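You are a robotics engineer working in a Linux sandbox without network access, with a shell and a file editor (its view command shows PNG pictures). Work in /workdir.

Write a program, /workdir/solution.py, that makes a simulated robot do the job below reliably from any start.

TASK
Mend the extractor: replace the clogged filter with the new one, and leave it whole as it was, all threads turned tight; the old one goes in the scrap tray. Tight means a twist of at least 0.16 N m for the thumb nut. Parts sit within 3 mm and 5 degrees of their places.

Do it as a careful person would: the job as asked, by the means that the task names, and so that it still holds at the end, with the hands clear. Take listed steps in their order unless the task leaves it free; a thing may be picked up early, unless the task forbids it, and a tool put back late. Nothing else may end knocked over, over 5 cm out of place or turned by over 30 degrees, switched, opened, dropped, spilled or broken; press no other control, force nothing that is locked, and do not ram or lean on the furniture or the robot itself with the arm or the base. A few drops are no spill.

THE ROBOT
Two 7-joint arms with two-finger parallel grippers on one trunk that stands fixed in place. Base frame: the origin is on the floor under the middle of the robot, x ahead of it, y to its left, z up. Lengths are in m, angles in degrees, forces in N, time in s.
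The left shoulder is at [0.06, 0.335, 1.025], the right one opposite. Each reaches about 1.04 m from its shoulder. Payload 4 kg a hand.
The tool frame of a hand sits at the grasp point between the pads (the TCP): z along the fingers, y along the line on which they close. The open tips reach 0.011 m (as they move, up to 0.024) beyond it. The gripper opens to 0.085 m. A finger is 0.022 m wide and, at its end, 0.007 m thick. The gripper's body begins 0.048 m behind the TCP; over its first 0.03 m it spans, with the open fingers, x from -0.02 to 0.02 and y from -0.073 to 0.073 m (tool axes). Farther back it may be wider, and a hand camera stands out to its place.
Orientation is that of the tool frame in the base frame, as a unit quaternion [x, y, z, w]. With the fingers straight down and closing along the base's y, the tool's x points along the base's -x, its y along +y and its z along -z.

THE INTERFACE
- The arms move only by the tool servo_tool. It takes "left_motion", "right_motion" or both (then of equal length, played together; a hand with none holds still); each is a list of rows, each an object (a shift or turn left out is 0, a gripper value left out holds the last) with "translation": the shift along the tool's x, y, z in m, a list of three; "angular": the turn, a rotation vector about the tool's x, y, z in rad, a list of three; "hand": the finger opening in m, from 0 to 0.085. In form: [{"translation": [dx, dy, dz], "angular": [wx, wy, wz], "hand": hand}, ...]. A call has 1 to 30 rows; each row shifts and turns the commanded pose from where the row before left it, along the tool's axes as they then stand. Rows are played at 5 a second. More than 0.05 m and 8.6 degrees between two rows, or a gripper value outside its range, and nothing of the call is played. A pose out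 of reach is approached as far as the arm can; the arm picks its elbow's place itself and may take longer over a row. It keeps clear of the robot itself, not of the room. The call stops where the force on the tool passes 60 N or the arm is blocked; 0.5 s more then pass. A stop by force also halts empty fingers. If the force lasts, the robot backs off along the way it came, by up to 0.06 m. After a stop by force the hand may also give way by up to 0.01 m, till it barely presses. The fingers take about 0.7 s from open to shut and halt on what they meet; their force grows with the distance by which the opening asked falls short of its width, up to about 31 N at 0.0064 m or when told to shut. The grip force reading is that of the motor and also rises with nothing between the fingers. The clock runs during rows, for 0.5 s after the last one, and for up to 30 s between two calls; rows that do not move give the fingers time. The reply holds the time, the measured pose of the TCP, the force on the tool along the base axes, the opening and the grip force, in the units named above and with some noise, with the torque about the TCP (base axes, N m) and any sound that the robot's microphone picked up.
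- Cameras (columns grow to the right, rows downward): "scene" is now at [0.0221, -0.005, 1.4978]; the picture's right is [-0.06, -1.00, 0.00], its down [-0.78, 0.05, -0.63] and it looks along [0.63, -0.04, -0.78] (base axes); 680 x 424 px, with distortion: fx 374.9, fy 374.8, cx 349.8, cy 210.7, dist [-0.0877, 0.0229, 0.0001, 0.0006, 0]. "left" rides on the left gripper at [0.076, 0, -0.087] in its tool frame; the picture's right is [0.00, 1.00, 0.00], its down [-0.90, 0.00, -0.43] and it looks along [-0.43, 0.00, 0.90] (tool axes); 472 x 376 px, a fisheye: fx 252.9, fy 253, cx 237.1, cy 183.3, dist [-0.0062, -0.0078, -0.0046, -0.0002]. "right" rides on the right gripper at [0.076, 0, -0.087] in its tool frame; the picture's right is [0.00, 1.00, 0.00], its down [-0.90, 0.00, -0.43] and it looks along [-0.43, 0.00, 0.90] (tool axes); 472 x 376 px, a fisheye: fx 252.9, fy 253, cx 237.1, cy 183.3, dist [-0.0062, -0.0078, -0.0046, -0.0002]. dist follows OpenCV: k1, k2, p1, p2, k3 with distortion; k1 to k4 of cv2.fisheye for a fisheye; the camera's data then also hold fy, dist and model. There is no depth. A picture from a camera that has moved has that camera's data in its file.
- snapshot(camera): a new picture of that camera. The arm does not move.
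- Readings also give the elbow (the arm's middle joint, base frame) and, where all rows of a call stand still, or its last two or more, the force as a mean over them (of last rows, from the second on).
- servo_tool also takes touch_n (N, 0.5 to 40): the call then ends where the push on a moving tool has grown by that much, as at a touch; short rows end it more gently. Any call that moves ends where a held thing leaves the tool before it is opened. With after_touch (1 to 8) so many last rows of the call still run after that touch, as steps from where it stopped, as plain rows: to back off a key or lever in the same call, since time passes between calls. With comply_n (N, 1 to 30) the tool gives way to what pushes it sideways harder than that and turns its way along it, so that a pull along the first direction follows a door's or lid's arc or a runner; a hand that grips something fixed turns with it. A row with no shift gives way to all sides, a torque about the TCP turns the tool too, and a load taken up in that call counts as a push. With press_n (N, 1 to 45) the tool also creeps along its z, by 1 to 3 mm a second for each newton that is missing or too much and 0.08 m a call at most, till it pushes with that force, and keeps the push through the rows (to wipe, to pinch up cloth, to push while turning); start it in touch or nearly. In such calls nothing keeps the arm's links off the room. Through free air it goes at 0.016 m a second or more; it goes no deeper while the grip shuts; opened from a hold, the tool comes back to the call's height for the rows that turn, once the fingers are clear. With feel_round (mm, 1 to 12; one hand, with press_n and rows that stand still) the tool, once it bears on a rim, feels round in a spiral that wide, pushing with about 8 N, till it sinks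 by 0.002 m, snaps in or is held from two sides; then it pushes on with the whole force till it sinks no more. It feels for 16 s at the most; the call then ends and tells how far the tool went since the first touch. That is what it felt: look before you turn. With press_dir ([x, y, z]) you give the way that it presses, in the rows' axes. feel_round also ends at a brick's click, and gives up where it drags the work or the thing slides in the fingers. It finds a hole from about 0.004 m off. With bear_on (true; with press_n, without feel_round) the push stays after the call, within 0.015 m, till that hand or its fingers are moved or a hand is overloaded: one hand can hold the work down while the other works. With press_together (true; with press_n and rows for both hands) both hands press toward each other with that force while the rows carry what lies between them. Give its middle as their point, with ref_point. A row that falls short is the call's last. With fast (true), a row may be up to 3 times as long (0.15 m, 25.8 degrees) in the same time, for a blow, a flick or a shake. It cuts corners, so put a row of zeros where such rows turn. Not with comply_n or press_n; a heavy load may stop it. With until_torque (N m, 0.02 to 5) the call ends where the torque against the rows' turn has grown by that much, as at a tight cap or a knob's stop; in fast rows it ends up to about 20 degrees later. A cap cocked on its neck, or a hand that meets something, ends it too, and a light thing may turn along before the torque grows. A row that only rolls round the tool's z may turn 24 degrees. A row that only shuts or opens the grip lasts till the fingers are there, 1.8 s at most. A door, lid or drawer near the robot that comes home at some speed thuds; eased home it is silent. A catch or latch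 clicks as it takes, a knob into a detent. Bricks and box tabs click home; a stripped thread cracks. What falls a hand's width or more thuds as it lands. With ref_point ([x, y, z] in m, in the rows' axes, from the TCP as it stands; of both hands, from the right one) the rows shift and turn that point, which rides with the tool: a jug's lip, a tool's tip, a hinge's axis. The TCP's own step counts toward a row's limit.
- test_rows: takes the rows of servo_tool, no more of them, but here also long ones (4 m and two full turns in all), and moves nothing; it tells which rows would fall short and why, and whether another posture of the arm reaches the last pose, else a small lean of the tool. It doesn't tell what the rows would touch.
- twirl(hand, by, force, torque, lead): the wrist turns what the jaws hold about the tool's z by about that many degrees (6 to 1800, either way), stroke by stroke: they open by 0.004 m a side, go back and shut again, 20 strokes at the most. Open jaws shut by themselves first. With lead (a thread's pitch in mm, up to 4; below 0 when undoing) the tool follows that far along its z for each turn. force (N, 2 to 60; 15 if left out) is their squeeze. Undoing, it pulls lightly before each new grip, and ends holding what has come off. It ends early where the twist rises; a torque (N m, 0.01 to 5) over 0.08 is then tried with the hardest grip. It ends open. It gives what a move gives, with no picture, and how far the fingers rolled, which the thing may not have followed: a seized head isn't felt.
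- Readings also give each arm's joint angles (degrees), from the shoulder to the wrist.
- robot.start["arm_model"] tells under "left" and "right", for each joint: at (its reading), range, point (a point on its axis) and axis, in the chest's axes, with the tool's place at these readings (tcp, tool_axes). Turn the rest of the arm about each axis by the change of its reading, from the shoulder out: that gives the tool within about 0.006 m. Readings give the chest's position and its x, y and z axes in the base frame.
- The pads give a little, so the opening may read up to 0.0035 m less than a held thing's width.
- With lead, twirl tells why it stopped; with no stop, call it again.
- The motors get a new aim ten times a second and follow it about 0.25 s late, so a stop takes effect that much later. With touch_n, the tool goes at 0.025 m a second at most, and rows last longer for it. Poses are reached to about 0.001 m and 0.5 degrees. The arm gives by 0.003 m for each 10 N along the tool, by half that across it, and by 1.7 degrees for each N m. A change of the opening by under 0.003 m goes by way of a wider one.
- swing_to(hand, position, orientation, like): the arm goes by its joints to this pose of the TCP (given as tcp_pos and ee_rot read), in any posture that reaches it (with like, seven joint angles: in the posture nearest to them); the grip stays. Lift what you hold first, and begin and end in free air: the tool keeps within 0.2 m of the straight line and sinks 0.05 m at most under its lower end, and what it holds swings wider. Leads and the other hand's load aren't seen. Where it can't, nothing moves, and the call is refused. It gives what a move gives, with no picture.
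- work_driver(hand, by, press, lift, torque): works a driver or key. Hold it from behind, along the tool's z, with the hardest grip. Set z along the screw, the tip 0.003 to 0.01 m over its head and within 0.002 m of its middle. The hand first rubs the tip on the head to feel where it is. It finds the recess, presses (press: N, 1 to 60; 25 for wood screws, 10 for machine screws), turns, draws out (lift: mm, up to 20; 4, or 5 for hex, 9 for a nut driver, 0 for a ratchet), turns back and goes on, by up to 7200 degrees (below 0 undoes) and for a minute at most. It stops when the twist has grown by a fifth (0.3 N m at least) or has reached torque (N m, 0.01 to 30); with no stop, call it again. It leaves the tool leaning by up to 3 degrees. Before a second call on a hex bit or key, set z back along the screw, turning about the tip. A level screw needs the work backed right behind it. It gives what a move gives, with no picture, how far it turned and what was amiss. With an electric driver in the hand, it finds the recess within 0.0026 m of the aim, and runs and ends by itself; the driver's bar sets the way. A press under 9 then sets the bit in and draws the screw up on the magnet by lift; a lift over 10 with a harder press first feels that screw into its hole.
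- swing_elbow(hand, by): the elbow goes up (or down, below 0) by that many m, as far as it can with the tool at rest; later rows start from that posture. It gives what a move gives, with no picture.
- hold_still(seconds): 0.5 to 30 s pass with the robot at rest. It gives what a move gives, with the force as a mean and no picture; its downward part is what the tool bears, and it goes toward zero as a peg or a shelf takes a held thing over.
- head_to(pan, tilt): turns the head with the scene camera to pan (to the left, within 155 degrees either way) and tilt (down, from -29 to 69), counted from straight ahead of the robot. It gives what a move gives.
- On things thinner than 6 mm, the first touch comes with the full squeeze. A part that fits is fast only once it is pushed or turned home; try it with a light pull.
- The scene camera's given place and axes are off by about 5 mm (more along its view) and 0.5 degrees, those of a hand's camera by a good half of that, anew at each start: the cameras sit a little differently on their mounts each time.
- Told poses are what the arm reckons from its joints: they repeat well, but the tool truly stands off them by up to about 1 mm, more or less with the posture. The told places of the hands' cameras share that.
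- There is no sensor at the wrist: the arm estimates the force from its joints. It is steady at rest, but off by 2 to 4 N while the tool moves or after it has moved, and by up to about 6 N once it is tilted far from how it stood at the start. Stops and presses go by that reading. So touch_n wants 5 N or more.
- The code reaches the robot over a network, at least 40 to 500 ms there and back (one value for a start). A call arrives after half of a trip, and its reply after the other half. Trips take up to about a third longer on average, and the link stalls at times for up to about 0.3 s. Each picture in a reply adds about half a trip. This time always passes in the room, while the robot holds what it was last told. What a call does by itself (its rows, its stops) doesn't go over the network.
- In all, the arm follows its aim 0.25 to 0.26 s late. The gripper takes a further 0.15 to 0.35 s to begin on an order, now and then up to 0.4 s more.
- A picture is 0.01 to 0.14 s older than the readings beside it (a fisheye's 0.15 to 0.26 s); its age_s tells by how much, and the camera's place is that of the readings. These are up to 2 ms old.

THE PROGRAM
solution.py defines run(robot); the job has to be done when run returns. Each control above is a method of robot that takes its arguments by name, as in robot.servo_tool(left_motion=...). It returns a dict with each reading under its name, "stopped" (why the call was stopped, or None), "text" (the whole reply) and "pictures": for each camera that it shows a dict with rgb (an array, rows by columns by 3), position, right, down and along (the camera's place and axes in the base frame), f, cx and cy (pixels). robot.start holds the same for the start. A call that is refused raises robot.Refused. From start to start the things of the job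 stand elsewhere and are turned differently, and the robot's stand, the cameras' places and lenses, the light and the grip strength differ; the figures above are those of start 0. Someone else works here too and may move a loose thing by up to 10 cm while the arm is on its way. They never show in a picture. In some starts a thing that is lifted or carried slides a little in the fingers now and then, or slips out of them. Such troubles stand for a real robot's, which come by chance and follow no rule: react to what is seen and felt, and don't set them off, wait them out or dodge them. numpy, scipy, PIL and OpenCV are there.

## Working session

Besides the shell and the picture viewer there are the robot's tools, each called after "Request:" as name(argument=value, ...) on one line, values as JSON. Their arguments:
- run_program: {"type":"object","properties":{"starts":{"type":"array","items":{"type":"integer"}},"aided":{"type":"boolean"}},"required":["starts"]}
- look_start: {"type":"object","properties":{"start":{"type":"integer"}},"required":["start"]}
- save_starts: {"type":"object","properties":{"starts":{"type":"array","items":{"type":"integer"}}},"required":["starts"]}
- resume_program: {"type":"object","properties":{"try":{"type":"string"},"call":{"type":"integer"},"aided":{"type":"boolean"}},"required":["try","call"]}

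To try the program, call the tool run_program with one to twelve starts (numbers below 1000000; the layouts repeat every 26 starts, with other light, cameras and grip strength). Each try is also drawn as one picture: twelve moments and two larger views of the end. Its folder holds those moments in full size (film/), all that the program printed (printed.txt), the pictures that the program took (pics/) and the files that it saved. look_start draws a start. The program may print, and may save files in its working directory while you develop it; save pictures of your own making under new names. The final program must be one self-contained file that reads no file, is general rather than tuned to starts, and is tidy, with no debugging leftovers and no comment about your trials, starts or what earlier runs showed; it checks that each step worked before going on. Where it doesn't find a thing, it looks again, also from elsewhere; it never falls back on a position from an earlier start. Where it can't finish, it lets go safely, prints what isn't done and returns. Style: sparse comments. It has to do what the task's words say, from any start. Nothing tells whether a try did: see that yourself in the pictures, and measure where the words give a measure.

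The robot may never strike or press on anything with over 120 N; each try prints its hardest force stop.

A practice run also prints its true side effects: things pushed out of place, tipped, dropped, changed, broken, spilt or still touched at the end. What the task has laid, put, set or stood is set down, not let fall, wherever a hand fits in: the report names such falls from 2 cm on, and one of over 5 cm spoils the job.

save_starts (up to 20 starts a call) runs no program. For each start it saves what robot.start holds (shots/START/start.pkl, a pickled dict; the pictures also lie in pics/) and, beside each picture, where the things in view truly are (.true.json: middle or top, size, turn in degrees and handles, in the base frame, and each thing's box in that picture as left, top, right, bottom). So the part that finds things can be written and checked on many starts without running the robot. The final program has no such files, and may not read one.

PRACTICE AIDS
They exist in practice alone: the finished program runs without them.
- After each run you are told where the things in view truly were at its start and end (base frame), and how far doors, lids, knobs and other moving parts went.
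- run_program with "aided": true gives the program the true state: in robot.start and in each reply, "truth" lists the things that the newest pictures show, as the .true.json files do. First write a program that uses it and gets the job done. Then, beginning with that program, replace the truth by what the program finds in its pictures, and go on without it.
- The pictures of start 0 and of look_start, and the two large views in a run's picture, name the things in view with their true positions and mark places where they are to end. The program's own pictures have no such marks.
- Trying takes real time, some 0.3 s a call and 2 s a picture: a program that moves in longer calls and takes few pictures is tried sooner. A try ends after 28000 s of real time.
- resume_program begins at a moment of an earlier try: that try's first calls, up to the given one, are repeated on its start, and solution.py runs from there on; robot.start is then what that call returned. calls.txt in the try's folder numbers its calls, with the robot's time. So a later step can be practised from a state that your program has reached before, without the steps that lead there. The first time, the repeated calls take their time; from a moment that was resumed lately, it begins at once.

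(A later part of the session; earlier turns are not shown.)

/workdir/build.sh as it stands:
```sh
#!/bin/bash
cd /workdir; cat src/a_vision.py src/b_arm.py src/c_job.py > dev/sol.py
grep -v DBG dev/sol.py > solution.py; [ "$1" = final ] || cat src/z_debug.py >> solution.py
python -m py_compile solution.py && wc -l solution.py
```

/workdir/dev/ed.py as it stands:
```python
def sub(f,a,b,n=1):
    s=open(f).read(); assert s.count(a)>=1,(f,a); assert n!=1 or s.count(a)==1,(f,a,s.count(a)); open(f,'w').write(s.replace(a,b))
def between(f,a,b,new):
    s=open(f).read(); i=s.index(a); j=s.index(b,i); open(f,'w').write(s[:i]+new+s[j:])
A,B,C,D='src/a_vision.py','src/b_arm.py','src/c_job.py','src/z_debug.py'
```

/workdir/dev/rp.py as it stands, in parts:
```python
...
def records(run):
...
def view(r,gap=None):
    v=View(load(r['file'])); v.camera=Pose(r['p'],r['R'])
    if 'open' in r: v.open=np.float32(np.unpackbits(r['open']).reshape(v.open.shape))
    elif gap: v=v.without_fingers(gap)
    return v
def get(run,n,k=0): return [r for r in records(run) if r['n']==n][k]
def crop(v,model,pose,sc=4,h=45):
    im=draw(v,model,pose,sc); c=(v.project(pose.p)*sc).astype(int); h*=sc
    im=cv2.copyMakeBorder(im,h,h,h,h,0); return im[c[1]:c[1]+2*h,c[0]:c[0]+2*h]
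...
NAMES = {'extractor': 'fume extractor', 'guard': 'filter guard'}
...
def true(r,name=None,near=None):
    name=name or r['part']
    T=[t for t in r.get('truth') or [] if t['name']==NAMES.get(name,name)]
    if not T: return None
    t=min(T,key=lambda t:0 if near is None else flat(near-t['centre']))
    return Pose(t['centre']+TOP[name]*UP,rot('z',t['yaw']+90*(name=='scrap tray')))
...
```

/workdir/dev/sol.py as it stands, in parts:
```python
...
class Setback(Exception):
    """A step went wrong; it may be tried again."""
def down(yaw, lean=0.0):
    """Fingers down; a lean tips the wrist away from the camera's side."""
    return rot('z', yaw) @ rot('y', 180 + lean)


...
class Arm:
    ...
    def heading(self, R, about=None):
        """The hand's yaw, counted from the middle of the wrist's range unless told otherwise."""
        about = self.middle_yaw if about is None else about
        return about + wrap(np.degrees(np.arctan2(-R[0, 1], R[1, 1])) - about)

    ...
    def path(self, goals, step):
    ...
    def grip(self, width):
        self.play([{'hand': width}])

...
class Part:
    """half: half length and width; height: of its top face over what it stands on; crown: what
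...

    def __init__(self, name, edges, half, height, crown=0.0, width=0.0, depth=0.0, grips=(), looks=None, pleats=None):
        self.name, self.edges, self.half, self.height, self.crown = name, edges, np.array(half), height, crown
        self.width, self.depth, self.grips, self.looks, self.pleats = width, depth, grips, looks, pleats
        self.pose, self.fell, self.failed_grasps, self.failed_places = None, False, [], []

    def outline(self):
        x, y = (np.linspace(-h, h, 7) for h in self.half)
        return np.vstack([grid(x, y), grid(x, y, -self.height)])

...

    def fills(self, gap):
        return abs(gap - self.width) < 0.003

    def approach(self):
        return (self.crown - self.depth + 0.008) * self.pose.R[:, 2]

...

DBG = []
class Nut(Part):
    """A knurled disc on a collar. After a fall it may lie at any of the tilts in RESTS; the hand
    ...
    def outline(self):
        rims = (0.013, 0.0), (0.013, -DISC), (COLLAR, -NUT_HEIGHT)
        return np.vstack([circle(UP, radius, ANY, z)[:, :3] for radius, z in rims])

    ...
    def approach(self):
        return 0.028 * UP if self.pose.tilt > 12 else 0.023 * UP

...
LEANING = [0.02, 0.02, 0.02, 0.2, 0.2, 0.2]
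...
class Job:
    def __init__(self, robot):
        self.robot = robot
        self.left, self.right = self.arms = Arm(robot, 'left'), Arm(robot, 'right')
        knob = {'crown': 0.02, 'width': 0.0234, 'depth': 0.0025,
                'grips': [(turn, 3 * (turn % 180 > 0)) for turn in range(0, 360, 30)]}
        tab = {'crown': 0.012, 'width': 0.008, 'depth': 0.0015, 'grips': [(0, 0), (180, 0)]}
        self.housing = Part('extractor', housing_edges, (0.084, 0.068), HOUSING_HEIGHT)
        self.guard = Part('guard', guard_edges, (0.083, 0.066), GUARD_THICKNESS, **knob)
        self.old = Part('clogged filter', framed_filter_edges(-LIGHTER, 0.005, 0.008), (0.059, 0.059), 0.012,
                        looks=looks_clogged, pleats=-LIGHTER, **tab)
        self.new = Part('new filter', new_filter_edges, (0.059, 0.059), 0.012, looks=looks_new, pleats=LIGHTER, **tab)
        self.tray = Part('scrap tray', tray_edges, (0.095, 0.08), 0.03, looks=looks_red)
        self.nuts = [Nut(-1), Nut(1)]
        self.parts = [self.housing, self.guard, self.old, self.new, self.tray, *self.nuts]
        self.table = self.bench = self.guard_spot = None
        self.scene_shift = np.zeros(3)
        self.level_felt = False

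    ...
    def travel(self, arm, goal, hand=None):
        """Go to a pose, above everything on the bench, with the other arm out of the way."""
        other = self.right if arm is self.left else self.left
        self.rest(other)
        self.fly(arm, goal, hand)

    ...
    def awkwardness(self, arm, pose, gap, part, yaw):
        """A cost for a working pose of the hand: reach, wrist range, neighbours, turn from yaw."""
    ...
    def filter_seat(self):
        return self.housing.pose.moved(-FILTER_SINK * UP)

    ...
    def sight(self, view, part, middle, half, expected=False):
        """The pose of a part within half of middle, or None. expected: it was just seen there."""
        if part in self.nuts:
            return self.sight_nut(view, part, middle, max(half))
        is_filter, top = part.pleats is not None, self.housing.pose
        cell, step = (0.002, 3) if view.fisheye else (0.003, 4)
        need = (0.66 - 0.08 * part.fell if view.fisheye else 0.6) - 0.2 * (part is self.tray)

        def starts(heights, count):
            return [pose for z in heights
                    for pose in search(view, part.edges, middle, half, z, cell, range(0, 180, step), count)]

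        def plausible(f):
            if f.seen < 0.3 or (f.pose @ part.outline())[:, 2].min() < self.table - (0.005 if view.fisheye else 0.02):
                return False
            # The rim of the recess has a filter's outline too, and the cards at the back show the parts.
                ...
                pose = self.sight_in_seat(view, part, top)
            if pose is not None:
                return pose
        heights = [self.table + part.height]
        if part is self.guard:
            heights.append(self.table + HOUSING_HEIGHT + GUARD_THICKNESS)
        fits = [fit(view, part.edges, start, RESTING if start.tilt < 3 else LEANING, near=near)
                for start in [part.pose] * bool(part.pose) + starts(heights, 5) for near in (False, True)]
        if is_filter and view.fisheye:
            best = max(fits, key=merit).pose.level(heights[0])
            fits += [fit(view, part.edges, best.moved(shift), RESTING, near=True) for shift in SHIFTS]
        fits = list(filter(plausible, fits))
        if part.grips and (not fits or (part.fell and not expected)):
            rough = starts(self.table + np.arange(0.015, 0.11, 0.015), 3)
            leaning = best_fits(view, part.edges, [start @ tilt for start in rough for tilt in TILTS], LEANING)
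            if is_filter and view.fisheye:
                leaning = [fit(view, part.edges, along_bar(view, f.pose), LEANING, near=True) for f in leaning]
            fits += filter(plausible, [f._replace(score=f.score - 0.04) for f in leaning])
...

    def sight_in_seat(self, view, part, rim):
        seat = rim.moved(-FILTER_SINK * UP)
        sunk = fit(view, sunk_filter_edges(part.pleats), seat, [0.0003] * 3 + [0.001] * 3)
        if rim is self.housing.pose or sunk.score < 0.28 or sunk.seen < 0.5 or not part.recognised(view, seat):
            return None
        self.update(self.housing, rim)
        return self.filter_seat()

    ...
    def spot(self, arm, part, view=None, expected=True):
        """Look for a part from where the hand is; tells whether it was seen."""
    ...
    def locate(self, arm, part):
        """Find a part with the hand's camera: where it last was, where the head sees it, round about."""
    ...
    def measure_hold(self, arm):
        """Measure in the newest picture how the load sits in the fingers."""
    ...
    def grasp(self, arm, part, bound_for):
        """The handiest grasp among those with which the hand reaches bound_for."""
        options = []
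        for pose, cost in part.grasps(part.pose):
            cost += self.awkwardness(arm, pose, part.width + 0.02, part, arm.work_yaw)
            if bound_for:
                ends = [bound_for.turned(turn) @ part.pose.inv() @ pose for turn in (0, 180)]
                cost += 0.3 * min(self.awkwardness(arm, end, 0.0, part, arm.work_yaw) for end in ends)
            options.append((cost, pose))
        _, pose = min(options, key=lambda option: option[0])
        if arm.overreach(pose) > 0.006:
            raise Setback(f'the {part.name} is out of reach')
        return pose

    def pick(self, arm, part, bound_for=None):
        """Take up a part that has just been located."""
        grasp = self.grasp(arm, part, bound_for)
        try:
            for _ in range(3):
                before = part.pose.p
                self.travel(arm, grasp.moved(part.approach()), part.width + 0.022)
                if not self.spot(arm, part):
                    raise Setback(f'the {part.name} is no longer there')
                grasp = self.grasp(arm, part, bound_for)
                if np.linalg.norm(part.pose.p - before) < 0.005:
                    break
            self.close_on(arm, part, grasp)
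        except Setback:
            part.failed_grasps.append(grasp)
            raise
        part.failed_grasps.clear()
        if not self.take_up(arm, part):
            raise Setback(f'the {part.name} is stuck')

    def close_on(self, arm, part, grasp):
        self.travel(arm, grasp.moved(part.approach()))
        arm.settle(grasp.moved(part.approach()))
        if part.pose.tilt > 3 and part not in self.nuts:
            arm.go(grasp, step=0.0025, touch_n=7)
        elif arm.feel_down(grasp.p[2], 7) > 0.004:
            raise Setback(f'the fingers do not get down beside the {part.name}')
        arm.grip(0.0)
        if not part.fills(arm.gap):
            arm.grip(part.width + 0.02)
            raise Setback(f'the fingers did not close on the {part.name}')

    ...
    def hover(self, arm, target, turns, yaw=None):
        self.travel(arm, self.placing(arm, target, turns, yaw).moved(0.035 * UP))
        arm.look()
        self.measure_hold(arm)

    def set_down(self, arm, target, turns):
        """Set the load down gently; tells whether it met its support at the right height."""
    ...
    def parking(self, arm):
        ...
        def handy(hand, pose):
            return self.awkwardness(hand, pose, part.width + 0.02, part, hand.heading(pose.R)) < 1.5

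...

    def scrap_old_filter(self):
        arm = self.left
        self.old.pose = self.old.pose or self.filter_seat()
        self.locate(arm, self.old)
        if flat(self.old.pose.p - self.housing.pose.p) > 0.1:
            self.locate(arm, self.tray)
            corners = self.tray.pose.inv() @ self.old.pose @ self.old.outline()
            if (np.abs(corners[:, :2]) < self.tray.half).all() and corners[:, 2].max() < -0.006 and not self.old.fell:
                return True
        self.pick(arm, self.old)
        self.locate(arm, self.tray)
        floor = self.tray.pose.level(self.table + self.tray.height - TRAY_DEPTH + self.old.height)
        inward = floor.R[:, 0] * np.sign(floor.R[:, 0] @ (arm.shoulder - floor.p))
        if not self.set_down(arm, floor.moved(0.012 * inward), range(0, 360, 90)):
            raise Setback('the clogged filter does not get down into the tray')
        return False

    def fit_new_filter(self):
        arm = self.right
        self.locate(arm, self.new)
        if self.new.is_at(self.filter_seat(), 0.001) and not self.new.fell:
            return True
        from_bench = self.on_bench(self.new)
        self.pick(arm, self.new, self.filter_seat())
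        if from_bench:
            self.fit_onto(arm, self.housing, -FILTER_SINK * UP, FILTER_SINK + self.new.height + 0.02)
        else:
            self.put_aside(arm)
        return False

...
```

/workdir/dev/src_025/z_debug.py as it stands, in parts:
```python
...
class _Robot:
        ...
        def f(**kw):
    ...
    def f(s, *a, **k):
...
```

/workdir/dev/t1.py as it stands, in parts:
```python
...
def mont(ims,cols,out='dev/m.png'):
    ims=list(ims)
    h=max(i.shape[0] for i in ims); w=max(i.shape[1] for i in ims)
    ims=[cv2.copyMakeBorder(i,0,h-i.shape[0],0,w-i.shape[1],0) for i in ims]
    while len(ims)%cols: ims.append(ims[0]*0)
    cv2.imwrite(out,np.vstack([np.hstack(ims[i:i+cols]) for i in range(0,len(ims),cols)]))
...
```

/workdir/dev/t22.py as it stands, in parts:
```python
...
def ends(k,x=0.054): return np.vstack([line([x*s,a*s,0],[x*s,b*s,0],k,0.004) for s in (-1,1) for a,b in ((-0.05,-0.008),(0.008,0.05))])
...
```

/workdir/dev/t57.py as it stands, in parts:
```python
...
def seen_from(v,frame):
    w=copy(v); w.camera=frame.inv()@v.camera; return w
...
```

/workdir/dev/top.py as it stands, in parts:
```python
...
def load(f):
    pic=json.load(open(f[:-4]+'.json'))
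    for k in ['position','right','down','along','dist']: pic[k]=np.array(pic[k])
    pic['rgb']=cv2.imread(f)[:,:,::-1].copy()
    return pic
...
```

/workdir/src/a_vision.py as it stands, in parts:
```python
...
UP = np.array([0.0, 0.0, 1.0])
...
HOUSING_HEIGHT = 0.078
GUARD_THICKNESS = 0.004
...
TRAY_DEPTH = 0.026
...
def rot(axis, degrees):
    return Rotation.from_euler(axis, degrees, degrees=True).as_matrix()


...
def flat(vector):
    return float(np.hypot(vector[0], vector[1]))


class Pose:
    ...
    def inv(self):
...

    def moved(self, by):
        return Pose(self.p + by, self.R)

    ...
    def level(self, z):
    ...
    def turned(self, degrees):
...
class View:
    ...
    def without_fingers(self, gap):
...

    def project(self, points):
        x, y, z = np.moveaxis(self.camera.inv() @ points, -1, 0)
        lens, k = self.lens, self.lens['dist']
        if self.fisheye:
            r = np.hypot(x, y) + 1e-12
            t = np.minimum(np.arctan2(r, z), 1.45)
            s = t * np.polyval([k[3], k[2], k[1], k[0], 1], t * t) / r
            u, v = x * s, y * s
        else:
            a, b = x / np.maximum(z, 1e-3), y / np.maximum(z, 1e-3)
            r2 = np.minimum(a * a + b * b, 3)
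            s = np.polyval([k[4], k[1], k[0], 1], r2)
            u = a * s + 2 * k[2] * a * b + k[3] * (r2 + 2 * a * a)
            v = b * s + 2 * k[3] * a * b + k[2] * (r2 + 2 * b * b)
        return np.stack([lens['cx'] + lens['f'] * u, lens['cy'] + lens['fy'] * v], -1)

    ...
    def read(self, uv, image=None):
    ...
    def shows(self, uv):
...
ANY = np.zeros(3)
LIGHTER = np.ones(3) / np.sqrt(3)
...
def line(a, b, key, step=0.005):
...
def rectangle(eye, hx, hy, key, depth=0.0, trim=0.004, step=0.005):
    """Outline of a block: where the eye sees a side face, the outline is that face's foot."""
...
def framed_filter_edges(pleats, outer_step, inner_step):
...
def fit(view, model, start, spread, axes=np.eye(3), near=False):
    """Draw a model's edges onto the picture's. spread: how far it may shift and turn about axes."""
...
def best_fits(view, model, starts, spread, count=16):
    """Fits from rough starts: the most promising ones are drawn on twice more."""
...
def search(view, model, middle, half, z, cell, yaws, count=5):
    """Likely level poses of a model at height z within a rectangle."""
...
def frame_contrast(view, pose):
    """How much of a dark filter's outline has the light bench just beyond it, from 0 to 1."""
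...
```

```bash
cd /workdir && cat > dev/t60.py <<'E'
import sys; sys.path[:0]=['dev']
from rp import *
for d in sorted(glob.glob('runs/0[12]*')):
    run=d[5:]
    try: R=records(run)
    except Exception: continue
    last=None
    for r in R:
        if 'tip' in r and r.get('truth') and r['part']!='thumb nut':
            T=true(r)
            if T is None: continue
            t=[t for t in r['truth'] if t['name']==NAMES.get(r['part'],r['part'])][0]
            tip=Pose(*r['tip']); h=(T.p-tip.p)@Pose(*r['tip']).level(0).R if 0 else (T.p-tip.p)
            yaw=np.degrees(np.arctan2(-tip.R[0,1],tip.R[1,1])); h=h@down(yaw)
            if abs(h[0])>0.003 or h[2]>0.006 or t['tilt']>4: print(run,r['n'],r['part'][:3],np.round(h*1000,1),t['tilt'],'lean %.0f'%(180-tip.tilt))
E
python dev/t60.py | awk '{k=$1 $3 int($4/2) $7; if(k!=p) print; p=k}' | head -70
```

```text
013_start0 258 new [ 0.4 -0.   1.7] 10 lean 12
013_start0 331 new [1.9 0.5 2.3] 9 lean 16
013_start0 468 new [ 1.4 -0.1  2. ] 9 lean 12
013_start16 132 gua [ 0.8 -0.3  7.5] 0 lean 23
013_start16 224 gua [ 0.4 -0.3  6.5] 0 lean 23
013_start16 230 gua [-0.3 -0.1  6.6] 0 lean 23
013_start16 254 gua [-0.5 -0.1  6.5] 1 lean 23
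013_start22 219 new [-0.1  0.5  4.3] 6 lean 17
013_start3 219 new [-0.4 -0.6  3.1] 14 lean 1
013_start3 253 new [-0.9 -0.5  2.8] 5 lean 18
014_start11 141 gua [-0.4 -0.4  8.7] 0 lean 8
014_start11 169 clo [-0.7  0.6  6.8] 0 lean 8
014_start11 202 new [-0.9 -0.2  7.7] 0 lean 8
014_start11 213 new [-0.2 -0.3  8.1] 1 lean 7
014_start11 219 new [-0.2 -0.3  8.3] 0 lean 8
014_start2 282 clo [ 0.1 -0.1  4.5] 15 lean 15
014_start2 361 gua [-0.7 -0.2  9.5] 0 lean 8
014_start6 161 clo [-0.3 -0.4  7.1] 0 lean 8
014_start6 213 new [-0.2  0.2  9.3] 1 lean 9
014_start6 228 new [-0.1 -0.1  9.1] 0 lean 8
014_start6 251 gua [0.6 0.2 6.7] 0 lean 8
014_start9 203 new [-5.6 -0.7  2.4] 0 lean 8
014_start9 207 new [-5.5 -0.3  2.8] 1 lean 9
014_start9 210 new [-4.7 -0.7  3. ] 1 lean 9
014_start9 216 new [-4.6 -0.3  3.5] 0 lean 8
014_start9 240 gua [ 0.1 -0.3  7.8] 0 lean 8
014_start9 243 gua [ 0.1 -0.3  7.7] 0 lean 8
014_start9 246 gua [ 0.6 -0.9  7.9] 1 lean 7
015_start12 163 gua [-0.2  1.   7.8] 0 lean 8
015_start12 191 clo [-0.4 -0.6  7.8] 0 lean 8
015_start14 152 clo [ 1.6 -0.4 10.6] 2 lean 17
015_start14 158 clo [ 1.  -0.3 11. ] 0 lean 19
015_start14 188 new [ 0.1 -0.5 10.2] 0 lean 9
015_start14 191 new [-0.3 -0.1 10.3] 0 lean 8
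015_start14 198 new [ 0.1 -0.3 10.1] 0 lean 8
015_start14 205 new [ 0.1 -0.6 10.6] 0 lean 9
015_start23 143 gua [ 1.5 -0.1  8.3] 0 lean 23
015_start23 146 gua [1.2 0.4 7.7] 0 lean 23
015_start23 210 new [ 0.6 -0.2  6.1] 0 lean 23
015_start23 214 new [ 1.  -0.   6.6] 0 lean 23
015_start23 217 new [ 1.1 -0.   6.1] 0 lean 23
015_start23 221 new [ 1.2 -0.1  6.7] 0 lean 23
015_start23 224 new [0.7 0.4 6.6] 0 lean 23
015_start23 231 new [ 1.  -0.3  6.7] 0 lean 23
015_start23 252 gua [ 1.2 -0.4  9.1] 0 lean 23
015_start23 255 gua [1.8 0.4 9.3] 0 lean 23
015_start25 142 gua [-0.6  0.7 10.3] 0 lean 8
023_start12 197 new [-0.5 -0.1  8.3] 0 lean 8
023_start21 219 new [-0.9  0.3  8.7] 0 lean 8
023_start21 226 new [-0.2  0.3  8.8] 1 lean 9
023_start21 229 new [-0.2  0.6  9. ] 1 lean 9
023_start21 233 new [-0.8  0.7  9.7] 0 lean 8
023_start35 189 new [-4.8 -0.3  2.6] 0 lean 8
023_start35 193 new [-4.7  0.2  2.9] 1 lean 9
023_start35 196 new [-4.2 -0.1  2.4] 0 lean 8
023_start42 134 gua [0.4 0.5 6.6] 0 lean 23
023_start46 194 new [-1.  -0.2 11.6] 0 lean 8
023_start46 201 new [-0.1 -0.1 11. ] 0 lean 8
023_start46 276 new [ 1.2 -0.2  2. ] 14 lean 23
023_start46 280 new [-1.  -0.6  8.7] 1 lean 9
023_start46 338 gua [-0.1  0.1  7.2] 0 lean 8
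023_start49 142 gua [ 1.7 -0.3  7.3] 0 lean 23
023_start49 146 gua [1.4 0.3 7.1] 0 lean 23
023_start49 207 new [1.  0.5 6.1] 0 lean 23
023_start49 218 new [1.4 0.4 6. ] 0 lean 23
023_start49 237 gua [0.5 0.1 6.9] 0 lean 23
023_start49 240 gua [1.4 0.6 6.9] 1 lean 23
023_start49 244 gua [0.7 0.4 7.8] 0 lean 23
024_start12 168 gua [-0.4 -0.1 12.1] 0 lean 8
024_start12 241 clo [1.2 0.8 2.3] 14 lean 16
```

```bash
cd /workdir && cat > dev/t61.py <<'E'
import sys; sys.path[:0]=['dev']
from rp import *
from multiprocessing import Pool
cv2.setNumThreads(1)
def c1(view,pose):
    eye = pose.inv() @ view.camera.p
    on, beyond = (view.project(pose @ rectangle(eye, half, half, ANY, depth, half - 0.05)[:, :3]) for half, depth in ((0.0565, 0.0), (0.0615, 0.012)))
    seen = view.shows(on) & view.shows(beyond)
    return np.clip((view.read(beyond) - view.read(on)).mean(-1) / 60, 0, 1) @ seen / max(seen.sum(), 1)
def one(run):
    out=[]
    try: R=records(run)
    except Exception: return out
    for r in R:
        if 'tip' in r and r['part']=='new filter' and (Pose(*r['tip'])@Pose(*r['held'])).p[2]<0.80:
            T=true(r)
            if T is None: continue
            v=view(r).without_fingers(r['gap']); tip=Pose(*r['tip']); P=Pose(T.p,(tip@Pose(*r['held'])).R)
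            for dx,dz in ((0,0),(0,0.004),(0,0.007),(0,0.01),(0.005,0),(-0.005,0),(0.005,0.007),(-0.005,0.007)):
                G=(P@Pose([dx,0,0])).moved(dz*UP); g=tip.inv()@G
                fs=[fit(v,new_filter_edges,G,[0.005, 0.001, 0.005, 0.001, 0.15, 0.01],tip.R)]
                fs+=[fit(v,new_filter_edges,(tip@Pose([x,0,0],rot('y',p))@g).moved(-z*UP),[0.005, 0.001, 0.005, 0.002, 0.15, 0.01],tip.R) for x in (-0.006,0,0.006) for z in (0,0.004,0.008) for p in (-12,0,12)]
                out.append((run,r['n'],dx,dz,np.array([[f.score,c1(v,f.pose),frame_contrast(v,f.pose),flat(f.pose.p-G.p),(f.pose.p-G.p)[2],flat(f.pose.p-T.p),abs(f.pose.p-T.p)[2]] for f in fs])))
    return out
runs=[d[5:] for p in sys.argv[1:] for d in sorted(glob.glob('runs/'+p))]
with Pool(2) as P: O=[x for o in P.imap(one,runs) for x in o]
pickle.dump(O,open('dev/t61.pkl','wb')); print(len(O))
E
time python dev/t61.py '02*' '01[3-9]*'
cat > dev/t62.py <<'E'
import pickle,numpy as np,itertools,collections
O=pickle.load(open('dev/t61.pkl','rb'))
def ev(w1,w2,wx,m,show=False,gate=9):
    bad=collections.Counter()
    for run,n,dx,dz,F in O:
        if run=='024_start12': continue
        W=F[:,0]+w1*F[:,1]+w2*F[:,2]-wx*F[:,3]
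        i=1+np.argmax(W[1:]); i=i if W[i]>W[0]+m and F[0,0]<gate else 0
        if F[i,5]>0.0022 or F[i,6]>0.004:
            bad[(dx!=0,dz!=0)]+=1
            if show: print(run,n,dx,dz,np.round(F[i],3),np.round(F[np.argmin(F[:,5]+F[:,6])],3))
    return [bad[k] for k in ((0,0),(0,1),(1,0),(1,1))]
print(len(O)//8,'old',ev(0,0,0,0.06,gate=0.82))
res=[]
for a in itertools.product((0,0.3,0.6),(0,0.3,0.6),(0,10,20,30),(0.03,0.06,0.1)):
    e=ev(*a); res.append((10*e[0]+2*e[1]+e[2]+0.3*e[3],a,e))
for r in sorted(res)[:14]: print(r)
E
python dev/t62.py
```

```text
1128
141 old [1, 12, 39, 28]
(12.1, (0, 0.3, 20, 0.03), [0, 0, 10, 7])
(17.8, (0, 0.3, 10, 0.06), [0, 3, 10, 6])
(20.1, (0.3, 0, 20, 0.06), [0, 1, 16, 7])
(21.4, (0.3, 0, 10, 0.1), [0, 1, 17, 8])
(21.5, (0, 0.3, 10, 0.03), [1, 1, 8, 5])
(21.8, (0.3, 0, 0, 0.1), [0, 2, 16, 6])
(22.6, (0.3, 0.3, 10, 0.03), [1, 2, 8, 2])
(22.8, (0, 0.3, 0, 0.06), [0, 7, 7, 6])
(24.8, (0.3, 0.3, 20, 0.03), [1, 1, 11, 6])
(25.8, (0.3, 0.3, 30, 0.03), [1, 1, 12, 6])
(26.0, (0.6, 0, 30, 0.1), [0, 1, 21, 10])
(27.0, (0.3, 0.3, 20, 0.1), [0, 4, 16, 10])
(27.8, (0.3, 0.3, 10, 0.1), [0, 7, 12, 6])
(27.8, (0.3, 0.3, 20, 0.06), [1, 2, 12, 6])
real	1m53.949s
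user	3m45.051s
sys	0m0.307s
```

```bash
cd /workdir && cat >> dev/t62.py <<'E'
print()
for a in itertools.product((0,),(0.3,0.4,0.5),(15,20,25),(0.04,0.05,0.06)): print(a,ev(*a))
ev(0,0.4,20,0.05,True)
E
python dev/t62.py | tail -46
```

```text
(0, 0.3, 25, 0.04) [0, 0, 23, 19]
(0, 0.3, 25, 0.05) [0, 0, 27, 21]
(0, 0.3, 25, 0.06) [0, 2, 33, 26]
(0, 0.4, 15, 0.04) [0, 2, 10, 6]
(0, 0.4, 15, 0.05) [0, 2, 10, 6]
(0, 0.4, 15, 0.06) [0, 6, 10, 7]
(0, 0.4, 20, 0.04) [0, 2, 10, 7]
(0, 0.4, 20, 0.05) [0, 2, 14, 9]
(0, 0.4, 20, 0.06) [0, 5, 20, 14]
(0, 0.4, 25, 0.04) [0, 2, 20, 14]
(0, 0.4, 25, 0.05) [0, 2, 24, 18]
(0, 0.4, 25, 0.06) [0, 5, 28, 22]
(0, 0.5, 15, 0.04) [1, 6, 10, 6]
(0, 0.5, 15, 0.05) [0, 7, 10, 6]
(0, 0.5, 15, 0.06) [0, 7, 11, 6]
(0, 0.5, 20, 0.04) [0, 4, 10, 6]
(0, 0.5, 20, 0.05) [0, 6, 13, 8]
(0, 0.5, 20, 0.06) [0, 7, 17, 13]
(0, 0.5, 25, 0.04) [0, 4, 17, 14]
(0, 0.5, 25, 0.05) [0, 5, 22, 18]
(0, 0.5, 25, 0.06) [0, 7, 25, 18]
023_start12 201 0.005 0 [ 0.628  0.46   0.561  0.001 -0.     0.005  0.   ] [ 0.712  0.628  0.591  0.005 -0.     0.001  0.   ]
023_start21 215 0.005 0 [0.674 0.669 0.738 0.001 0.    0.006 0.   ] [ 0.537  0.901  0.854  0.006 -0.001  0.001  0.001]
023_start43 184 0.005 0 [0.678 0.652 0.718 0.001 0.    0.005 0.   ] [ 0.459  0.821  0.707  0.005 -0.002  0.001  0.002]
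023_start43 184 0.005 0.007 [ 0.679  0.651  0.718  0.001 -0.007  0.005  0.   ] [ 0.465  0.821  0.708  0.005 -0.008  0.001  0.001]
024_start2 298 0.005 0 [0.683 0.626 0.615 0.001 0.001 0.005 0.001] [0.8   0.816 0.641 0.005 0.001 0.001 0.001]
024_start2 298 0.005 0.007 [ 0.683  0.626  0.615  0.001 -0.006  0.005  0.001] [ 0.476  0.837  0.648  0.006 -0.007  0.001  0.   ]
024_start2 354 0.005 0 [0.757 0.766 0.737 0.001 0.001 0.005 0.001] [0.803 0.755 0.469 0.005 0.001 0.001 0.001]
024_start2 354 0.005 0.007 [ 0.754  0.767  0.74   0.001 -0.006  0.005  0.001] [ 0.805  0.755  0.469  0.005 -0.006  0.001  0.001]
024_start2 411 0.005 0 [0.675 0.744 0.725 0.002 0.    0.007 0.   ] [0.813 0.812 0.671 0.006 0.    0.001 0.   ]
024_start2 567 0.005 0 [ 0.646  0.469  0.423  0.    -0.     0.005  0.   ] [ 0.687  0.624  0.518  0.006 -0.     0.001  0.   ]
024_start2 567 0.005 0.007 [ 0.647  0.468  0.423  0.    -0.007  0.005  0.   ] [ 0.688  0.624  0.518  0.006 -0.007  0.001  0.   ]
024_start2 602 0.005 0.007 [ 0.704  0.577  0.538  0.    -0.006  0.005  0.001] [ 0.796  0.826  0.636  0.005 -0.006  0.     0.001]
024_start46 363 0.005 0 [ 0.842  0.768  0.884  0.001 -0.001  0.005  0.001] [ 0.848  0.967  0.903  0.005 -0.001  0.001  0.001]
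024_start46 363 0.005 0.007 [ 0.841  0.768  0.883  0.001 -0.008  0.005  0.001] [ 0.847  0.967  0.903  0.005 -0.008  0.001  0.001]
025_start19 334 0 0.007 [ 0.716  0.879  0.978  0.002 -0.002  0.002  0.005] [ 0.825  0.965  0.745  0.001 -0.007  0.001  0.   ]
025_start19 334 0 0.01 [ 0.717  0.879  0.979  0.002 -0.004  0.002  0.006] [ 0.824  0.965  0.745  0.001 -0.01   0.001  0.   ]
025_start19 334 0.005 0 [ 0.714  0.708  0.677  0.001 -0.     0.005  0.   ] [ 0.826  0.965  0.744  0.006 -0.     0.001  0.   ]
014_start9 203 0.005 0 [ 0.793  0.614  0.766  0.006 -0.012  0.001  0.012] [ 0.621  0.841  0.968  0.006 -0.002  0.001  0.002]
015_start14 184 0.005 0 [0.656 0.746 0.908 0.    0.    0.005 0.   ] [0.731 0.824 0.932 0.005 0.    0.    0.   ]
015_start14 184 0.005 0.007 [ 0.652  0.746  0.908  0.    -0.007  0.005  0.   ] [ 0.734  0.824  0.931  0.005 -0.007  0.     0.   ]
015_start14 191 0.005 0 [0.682 0.624 0.666 0.    0.    0.005 0.   ] [0.801 0.884 0.718 0.005 0.    0.    0.   ]
015_start14 191 0.005 0.007 [ 0.682  0.625  0.667  0.    -0.007  0.005  0.   ] [ 0.802  0.884  0.717  0.005 -0.007  0.     0.   ]
015_start23 217 0.005 0 [ 0.687  0.796  0.521  0.006 -0.006  0.003  0.006] [0.673 0.56  0.422 0.006 0.    0.001 0.   ]
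015_start23 217 -0.005 0 [ 0.687  0.796  0.521  0.006 -0.006  0.003  0.006] [0.674 0.56  0.422 0.004 0.    0.001 0.   ]
015_start23 217 0.005 0.007 [ 0.687  0.796  0.521  0.006 -0.013  0.003  0.006] [ 0.671  0.56   0.422  0.006 -0.006  0.001  0.001]
```

```bash
cd /workdir && python dev/t62.py | grep '^(0, 0.3, [12]'; grep -h 'sight new filter' runs/02[03]*/log.txt runs/01[45]*/log.txt | grep -v None | python -c "
import sys,re,numpy as np
E=[]
for l in sys.stdin:
    m=re.search(r'ERR \[(.*?)\]',l); s=re.search(r\"\['(\d\.\d+)/(\d\.\d+)'\]\",l)
    if m and s:
        e=eval(m.group(1))
        if abs(e[2])<3: E.append((np.hypot(e[0],e[1]),float(s.group(2))))
E=np.array(E); print(len(E),(E[:,0]>3).sum(),E[E[:,0]>3])"
```

```text
(0, 0.3, 15, 0.04) [0, 0, 10, 6]
(0, 0.3, 15, 0.05) [0, 2, 10, 7]
(0, 0.3, 15, 0.06) [0, 3, 11, 7]
(0, 0.3, 20, 0.04) [0, 0, 12, 8]
(0, 0.3, 20, 0.05) [0, 0, 16, 10]
(0, 0.3, 20, 0.06) [0, 3, 24, 16]
(0, 0.3, 25, 0.04) [0, 0, 23, 19]
(0, 0.3, 25, 0.05) [0, 0, 27, 21]
(0, 0.3, 25, 0.06) [0, 2, 33, 26]
106 22 [[  6.26498204   1.        ]
 [ 10.41393297   1.        ]
 [  6.26498204   1.        ]
 [  6.11310069   1.        ]
 [  6.93397433   1.        ]
 [  6.13269924   1.        ]
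 [  3.17804972   1.        ]
 [  4.36577599   0.74      ]
 [  6.30713881   1.        ]
 [  5.88727441   1.        ]
 [  8.77838254   1.        ]
 [ 25.64254278   0.51      ]
 [  3.0016662    1.        ]
 [  5.23545605   1.        ]
 [  5.43415127   0.75      ]
 [  5.55427763   0.73      ]
 [  6.11310069   1.        ]
 [  9.0934042    1.        ]
 [276.89077269   1.        ]
 [ 10.94805919   1.        ]
 [  6.9892775    1.        ]
 [ 18.74086444   1.        ]]
```

```bash
cd /workdir && python - <<'E'
import sys; sys.path[:0]=['dev']
from ed import *
between(C,"    def measure_hold(self, arm):","    def pleats_kept",'''    def measure_hold(self, arm):
        """Measure in the newest picture how the load sits in the fingers."""
        def worth(f):
            if part is not self.new:
                return f.score
            # By its edges alone, a pleat can pass for the dark filter's end.
            return 1.5 * f.score + 0.45 * frame_contrast(view, f.pose) - 22 * flat(f.pose.p - arm.tip @ arm.grasped.p)

        part, view, start = arm.load, arm.view, arm.tip @ arm.held
        if part in self.nuts:
            spread = [0.002, 0.0005, 0.0005, 0.002, 0.02, 0.001]
        else:
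            spread, view = [0.005, 0.001, 0.005, 0.001, 0.15, 0.01], view.without_fingers(arm.gap)
        found = fit(view, part.edges, start, spread, arm.tip.R)
        if found.score < (0.72 if part in self.nuts else 0.82) or part is self.new:
            spread = [0.005, 0.001, 0.005, 0.002, 0.15, 0.01]
            drops = (-0.014, -0.009, -0.004, 0, 0.005) if part in self.nuts else (0, 0.004, 0.008)
            slides = [(arm.tip @ Pose([x, 0, 0], rot('y', pitch)) @ arm.grasped).moved(-drop * UP)
                      for x in (-0.006, 0, 0.006) for drop in drops for pitch in (-24, -12, 0, 12, 24)]
            slid = max((fit(view, part.edges, s, spread, arm.tip.R) for s in slides), key=worth)
            found = slid if worth(slid) > worth(found) + 0.06 else found
        if found.score < 0.5:
            raise Setback(f'the {part.name} is not seen in the fingers')
        arm.held, arm.hold_view = arm.tip.inv() @ found.pose, view

''')
E
./build.sh >/dev/null
cat > dev/t63.py <<'E'
import sys; sys.path[:0]=['dev']
from rp import *
from multiprocessing import Pool
cv2.setNumThreads(1)
# guard / old filter holds under simulated slides; tray seen from the hover
def one(run):
    out=[]
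    try: R=records(run)
    except Exception: return out
    for r in R:
        if 'tip' in r and r['part'] in ('guard','clogged filter'):
            T=true(r)
            if T is None: continue
            v=view(r); tip=Pose(*r['tip']); P=Pose(T.p,(tip@Pose(*r['held'])).R); E=[]
            for dz in (0,0.004,0.007,0.01):
                j=Job(Fake); j.table=0.74; arm=j.right
                arm.tip=tip; arm.gap=r['gap']; arm.load=j.guard if r['part']=='guard' else j.old; arm.view=v
                arm.held=arm.grasped=tip.inv()@P.moved(dz*UP)
                try: j.measure_hold(arm); d=(arm.tip@arm.held).p-T.p; E.append((flat(d)*1000,d[2]*1000))
                except Setback: E.append((99,99))
            E=np.array(E)
            if (E[:,0]>2).any() or (abs(E[:,1])>3).any(): out.append(f"BAD {run} {r['n']} {r['part']} {np.round(E,1).tolist()}")
            else: out.append('')
            Y=true(r,'scrap tray')
            if r['part']!='guard' and Y and flat(Y.p-T.p)<0.03:
                j.tray.pose=Y.moved([0.002,-0.002,0]); j.housing.pose=Pose([0.65,0,0.818]); arm.held=tip.inv()@P
                ok=j.spot(arm,j.tray,v); out.append(f"tray {run} {r['n']} {ok} {np.round((j.tray.pose.p-Y.p)*1000,1)}")
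    return out
runs=[d[5:] for p in sys.argv[1:] for d in sorted(glob.glob('runs/'+p))]
n=0
with Pool(2) as P:
    for o in P.imap(one,runs):
        for s in o:
            n+=1
            if s: print(s,flush=True)
print(n)
E
time python dev/t63.py '023*' '015*' '014*'
```

```text
tray 023_start12 165 True [-0.1  0.  -1.4]
tray 023_start13 165 True [ 0.1 -0.2 -0.5]
tray 023_start21 170 True [ 0.3 -0.1 -0.5]
tray 023_start29 161 True [ 0.4 -0.6 -1.1]
tray 023_start35 162 True [-0.4 -0.8 -1.2]
tray 023_start40 167 True [-0.   0.2 -2.6]
tray 023_start41 168 True [-0.2  0.5 -1.3]
BAD 023_start42 161 clogged filter [[0.6, -0.8], [0.6, -0.8], [6.1, -0.9], [0.6, -0.8]]
tray 023_start42 167 True [-1.1  0.7 -0.8]
BAD 023_start43 154 clogged filter [[0.7, -0.2], [0.7, -0.2], [0.7, -0.2], [5.8, -0.3]]
tray 023_start43 160 True [-1.  -0.1 -0.8]
tray 023_start46 169 True [-0.2  0.9 -0.7]
tray 023_start49 175 True [-0.2  0.1 -0.2]
tray 023_start51 160 True [-0.   0.4 -1.3]
tray 015_start12 191 True [-0.1  0.  -1.6]
tray 015_start14 158 True [-0.   1.6 -0.3]
tray 015_start15 158 True [ 0.7  0.8 -1.1]
tray 015_start17 164 True [-0.6  0.3 -0.9]
tray 015_start18 159 True [ 0.4 -0.5 -0.5]
BAD 015_start19 137 guard [[2.1, -0.2], [2.1, -0.1], [2.1, -0.1], [2.1, -0.1]]
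tray 015_start19 165 True [-0.7  0.4 -1.5]
tray 015_start20 165 True [-0.   0.7 -0.7]
tray 015_start21 162 True [ 0.2 -0.  -0.2]
tray 015_start23 174 True [-0.1 -0.4 -0.1]
tray 015_start24 166 True [-0.8  0.1 -1.1]
tray 015_start25 170 True [-0.6  0.2 -0.8]
tray 014_start0 160 True [ 0.7  0.4 -1.2]
tray 014_start1 161 True [-0.7  0.2 -0.9]
tray 014_start10 166 True [-0.4  0.3 -0.8]
tray 014_start11 169 True [-0.5 -0.2 -0.7]
BAD 014_start2 282 clogged filter [[6.0, -0.5], [1.8, 0.8], [0.6, 2.7], [0.6, 2.7]]
BAD 014_start2 288 clogged filter [[2.2, 0.1], [2.2, 0.2], [2.2, 0.2], [2.2, 0.2]]
tray 014_start2 288 True [ 1.1  0.5 -0.3]
tray 014_start22 158 True [-0.3  0.4 -1.7]
tray 014_start4 161 True [ 0.3  0.4 -0.6]
tray 014_start5 169 True [ 0.4 -0.4 -0.6]
tray 014_start6 161 True [-0.3 -0.  -1.3]
tray 014_start7 163 True [-0.7  0.2 -1.3]
tray 014_start8 155 True [-0.1  0.  -1.1]
tray 014_start9 174 True [-0.5 -0.2 -0.4]
288
real	1m29.313s
user	2m51.555s
sys	0m2.533s
```

```bash
cd /workdir && cat > dev/t64.py <<'E'
import sys; sys.path[:0]=['dev']
from rp import *
ims=[]
def tab(h):
    return lambda eye: np.vstack([line([s*h,-0.012,0.012],[s*h,0.012,0.012],ANY,0.003) for s in (-1,1)]+[line([-h,s*0.004,0.012],[h,s*0.004,0.012],ANY,0.004) for s in (-1,1)])
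for run,n,name in (('023_start46',184,'new filter'),('023_start12',0,'new filter'),('023_start29',0,'new filter')):
    r=[r for r in records(run) if r['part']==name and 'got' in r and r['got'] is not None and 'scene' not in r['file']][0]
    v=view(r); v.rgb=np.clip(v.rgb*2.2,0,255); ims.append(crop(v,tab(0.022),Pose(*r['got']),7,42))
mont(ims,3)
E
python dev/t64.py
```

```text
(no output)
```

View /workdir/dev/m.png

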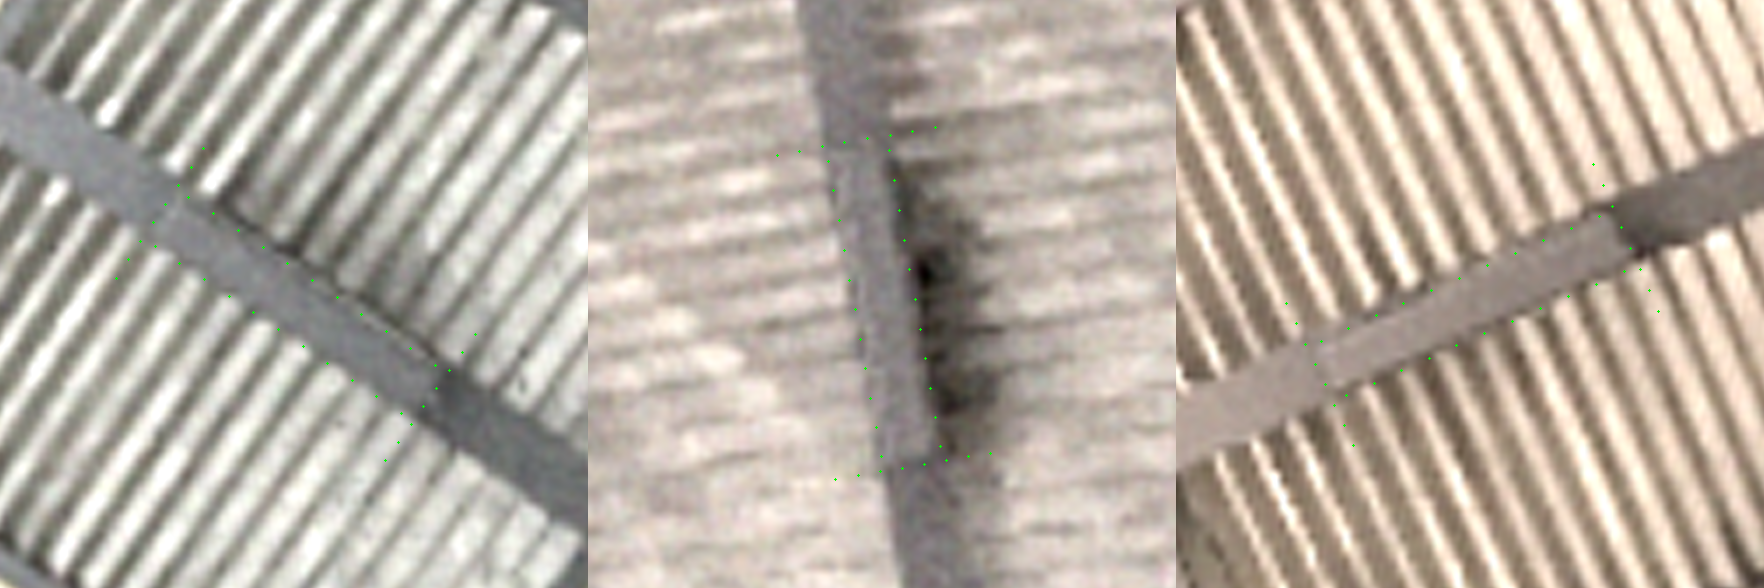

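```bash
cd /workdir && python - <<'E'
import sys; sys.path[:0]=['dev']
from ed import *
sub(A,'''    def project(self, points):''','''    def seen_from(self, frame):
        view = copy(self)
        view.camera = frame.inv() @ self.camera
        return view

    def project(self, points):''')
sub(C,"depth=0.0, grips=(), looks=None, pleats=None):","depth=0.0, grips=(), looks=None):")
sub(C,"self.width, self.depth, self.grips, self.looks, self.pleats = width, depth, grips, looks, pleats","self.width, self.depth, self.grips, self.looks = width, depth, grips, looks")
sub(C,'''    def fills(self, gap):
        return abs(gap - self.width) < 0.003
''','''    def opening(self, grasp):
        return self.width + 0.022

    def fills(self, gap):
        return abs(gap - self.width) < 0.003
''')
sub(C,'''DBG = []
''','''class Filter(Part):
    """It is held by the sides of its tab or, where the hand must lean across the tab, by its ends."""
    TAB = 0.044

    def __init__(self, name, edges, looks, pleats):
        super().__init__(name, edges, (0.059, 0.059), 0.012, 0.012, 0.008, 0.0015, [(0, 0), (180, 0)], looks)
        self.pleats = pleats

    def grasps(self, place):
        yield from super().grasps(place)
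        for pose, cost in super().grasps(place.turned(90)):
            yield pose.moved(0.013 * pose.R[:, 2] * [1, 1, 0] - 0.002 * UP), cost + 25

    def opening(self, grasp):
        return self.TAB + 0.018 if abs(grasp.R[:, 1] @ self.pose.R[:, 0]) > 0.7 else super().opening(grasp)

    def fills(self, gap):
        return super().fills(gap) or abs(gap - self.TAB) < 0.004


DBG = []
''')
between(C,"        knob = {'crown'","        self.tray = Part(",'''        self.housing = Part('extractor', housing_edges, (0.084, 0.068), HOUSING_HEIGHT)
        self.guard = Part('guard', guard_edges, (0.083, 0.066), GUARD_THICKNESS, crown=0.02, width=0.0234,
                          depth=0.0025, grips=[(turn, 3 * (turn % 180 > 0)) for turn in range(0, 360, 30)])
        self.old = Filter('clogged filter', framed_filter_edges(-LIGHTER, 0.005, 0.008), looks_clogged, -LIGHTER)
        self.new = Filter('new filter', new_filter_edges, looks_new, LIGHTER)
''')
sub(C,"is_filter, top = part.pleats is not None, self.housing.pose","is_filter, top = isinstance(part, Filter), self.housing.pose")
sub(C,"""        need = (0.66 - 0.08 * part.fell if view.fisheye else 0.6) - 0.2 * (part is self.tray)
""","""        need = 0.66 + part.fell * (-0.08 if is_filter else 0.02) if view.fisheye else 0.6
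        need -= 0.2 * (part is self.tray)
""")
sub(C,"""            if is_filter and view.fisheye:
                leaning = [fit""","""            if part.fell and view.fisheye:
                leaning += best_fits(view, part.edges, self.against_housing(view, part), LEANING)
            if is_filter and view.fisheye:
                leaning = [fit""")
sub(C,"""    def sight_in_seat(self""","""    def against_housing(self, view, part):
        \"\"\"Likely poses of a part that leans on a side of the housing.\"\"\"
        for side in range(4):
            rim = self.housing.pose.turned(90 * side) @ Pose([self.housing.half[side % 2], 0, 0])
            for slope in (35, 45, 55):
                plane = Pose(rim.p, rim.R @ rot('y', slope)) @ Pose([0.06, 0, part.height])
                aslant = view.seen_from(plane)
                if aslant.camera.p[2] > 0.08:
                    for pose in search(aslant, part.edges, (0, 0), (0.03, 0.09), 0, 0.002, range(0, 180, 3), 2):
                        yield plane @ pose

    def sight_in_seat(self""")
sub(C,"""            if part is not self.new:
                return f.score
            # By its edges alone, a pleat can pass for the dark filter's end.
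            return 1.5 * f.score + 0.45 * frame_contrast(view, f.pose) - 22 * flat(f.pose.p - arm.tip @ arm.grasped.p)
""","""            if part in self.nuts:
                return f.score
            # By its edges alone, a pleat can pass for a filter's end.
            contrast = frame_contrast(view, f.pose) if part is self.new else 0
            return 1.5 * f.score + 0.45 * contrast - 22 * flat(f.pose.p - arm.tip @ arm.grasped.p)
""")
sub(C,"cost += self.awkwardness(arm, pose, part.width + 0.02, part, arm.work_yaw)","cost += self.awkwardness(arm, pose, part.opening(pose) - 0.002, part, arm.work_yaw)")
sub(C,"self.travel(arm, grasp.moved(part.approach()), part.width + 0.022)","self.travel(arm, grasp.moved(part.approach()), part.opening(grasp))")
sub(C,"""        self.travel(arm, grasp.moved(part.approach()))
""","""        self.travel(arm, grasp.moved(part.approach()), part.opening(grasp))
""")
sub(C,"            arm.grip(part.width + 0.02)\n","            arm.grip(part.opening(grasp))\n")
sub(C,"return self.awkwardness(hand, pose, part.width + 0.02, part, hand.heading(pose.R)) < 1.5","return self.awkwardness(hand, pose, arm.width + 0.02, part, hand.heading(pose.R)) < 1.5")
sub(C,"        if from_bench:\n","        if from_bench and arm.width < Filter.TAB / 2:\n")
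between(C,"    def scrap_old_filter(self):","    def fit_new_filter",'''    def tray_floor(self, arm):
        floor = self.tray.pose.level(self.table + self.tray.height - TRAY_DEPTH + self.old.height)
        return floor.moved(0.012 * floor.R[:, 0] * np.sign(floor.R[:, 0] @ (arm.shoulder - floor.p)))

    def scrap_old_filter(self):
        arm, turns = self.left, range(0, 360, 90)
        self.old.pose = self.old.pose or self.filter_seat()
        self.locate(arm, self.tray)
        self.locate(arm, self.old)
        corners = self.tray.pose.inv() @ self.old.pose @ self.old.outline()
        if (np.abs(corners[:, :2]) < self.tray.half).all() and corners[:, 2].max() < -0.006 and not self.old.fell:
            return True
        self.pick(arm, self.old)
        self.hover(arm, self.tray_floor(arm), turns)
        if not self.spot(arm, self.tray, arm.view):
            self.locate(arm, self.tray)
        if not self.set_down(arm, self.tray_floor(arm), turns):
            raise Setback('the clogged filter does not get down into the tray')
        return False

''')
E
./build.sh >/dev/null; cat dev/t51.py; cat dev/t6.py | head -40
```

```text
import sys; sys.path[:0]=['dev']
from rp import *
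for d in sorted(glob.glob('runs/'+sys.argv[1]+'*')):
    run=d[5:]
    if not os.path.exists(d+'/views.pkl') or not os.path.exists(d+'/calls.txt'): continue
    try: R=records(run)
    except Exception as e: continue
    for r in R:
        if 'parts' in r and r['part'] in ('new filter','clogged filter','guard') and r['parts'][r['index']][1]:
            T=[t for t in r.get('truth') or [] if t['name']==NAMES.get(r['part'],r['part'])]
            h=r['parts'][0][0][0]
            print(run,r['n'],r['part'],[(np.round((np.array(t['centre'])-h)*1000).astype(int).tolist(),t.get('tilt'),t['yaw']) for t in T], r['got'] and (np.round((r['got'][0]-h)*1000).astype(int).tolist(), round(Pose(*r['got']).tilt)))
import sys,pickle,time; sys.path[:0]=['dev']
from sol import *
from t1 import mont
class Fake:
    Refused=RuntimeError
ims=[]
for i in range(26):
    r=Fake(); r.start=pickle.load(open(f'shots/{i}/start.pkl','rb')); j=Job(r)
    j.overview=lambda pan=0: View(r.start['pictures']['scene'])
    try: j.survey()
    except Setback as e: print(i,e); continue
    j.nuts.sort(key=lambda n:-n.pose.p[1]); h=j.housing.pose.p
    j.guard_spot=next(j.free_spots(j.right,j.guard),None); out=[]
    def aside(arm,part,bound=None):
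        g=j.grasp(arm,part,bound); arm.load,arm.width,arm.held=part,part.width,g.inv()@part.pose
        def sd(a,t,turns): part.pose=t; return True
        j.set_down=sd; j.put_aside(arm); arm.load=None
        return '%s %s'%(arm.side[0],np.round((part.pose.p-h)[:2]*1000).astype(int).tolist())
    try:
        for n in j.nuts: a=j.nearest_arm(j.stud(n)); out.append(aside(a,n)); n.on_stud=False
        out.append(aside(j.right,j.guard))
        for part,b in ((j.new,j.filter_seat()),(j.guard,j.housing.pose)):
            g=j.grasp(j.right,part,b); out.append('(%d lean %d)'%(j.right.heading(g.R),180-g.tilt))
    except Setback as e: out.append(str(e))
    print(i,*out)
    P,free=j.bench; im=np.repeat(np.uint8(free)[...,None]*120,3,2)
    for p,c in ((j.guard,(255,255,255)),(j.nuts[0],(0,128,255)),(j.nuts[1],(0,128,255))):
        im[(box_distance(P.reshape(-1,3),p.pose,p.half,1,-1)<0).reshape(free.shape)]=c
    ims.append(im[::-1,::-1][20:-10].copy())
mont(ims,6)
```

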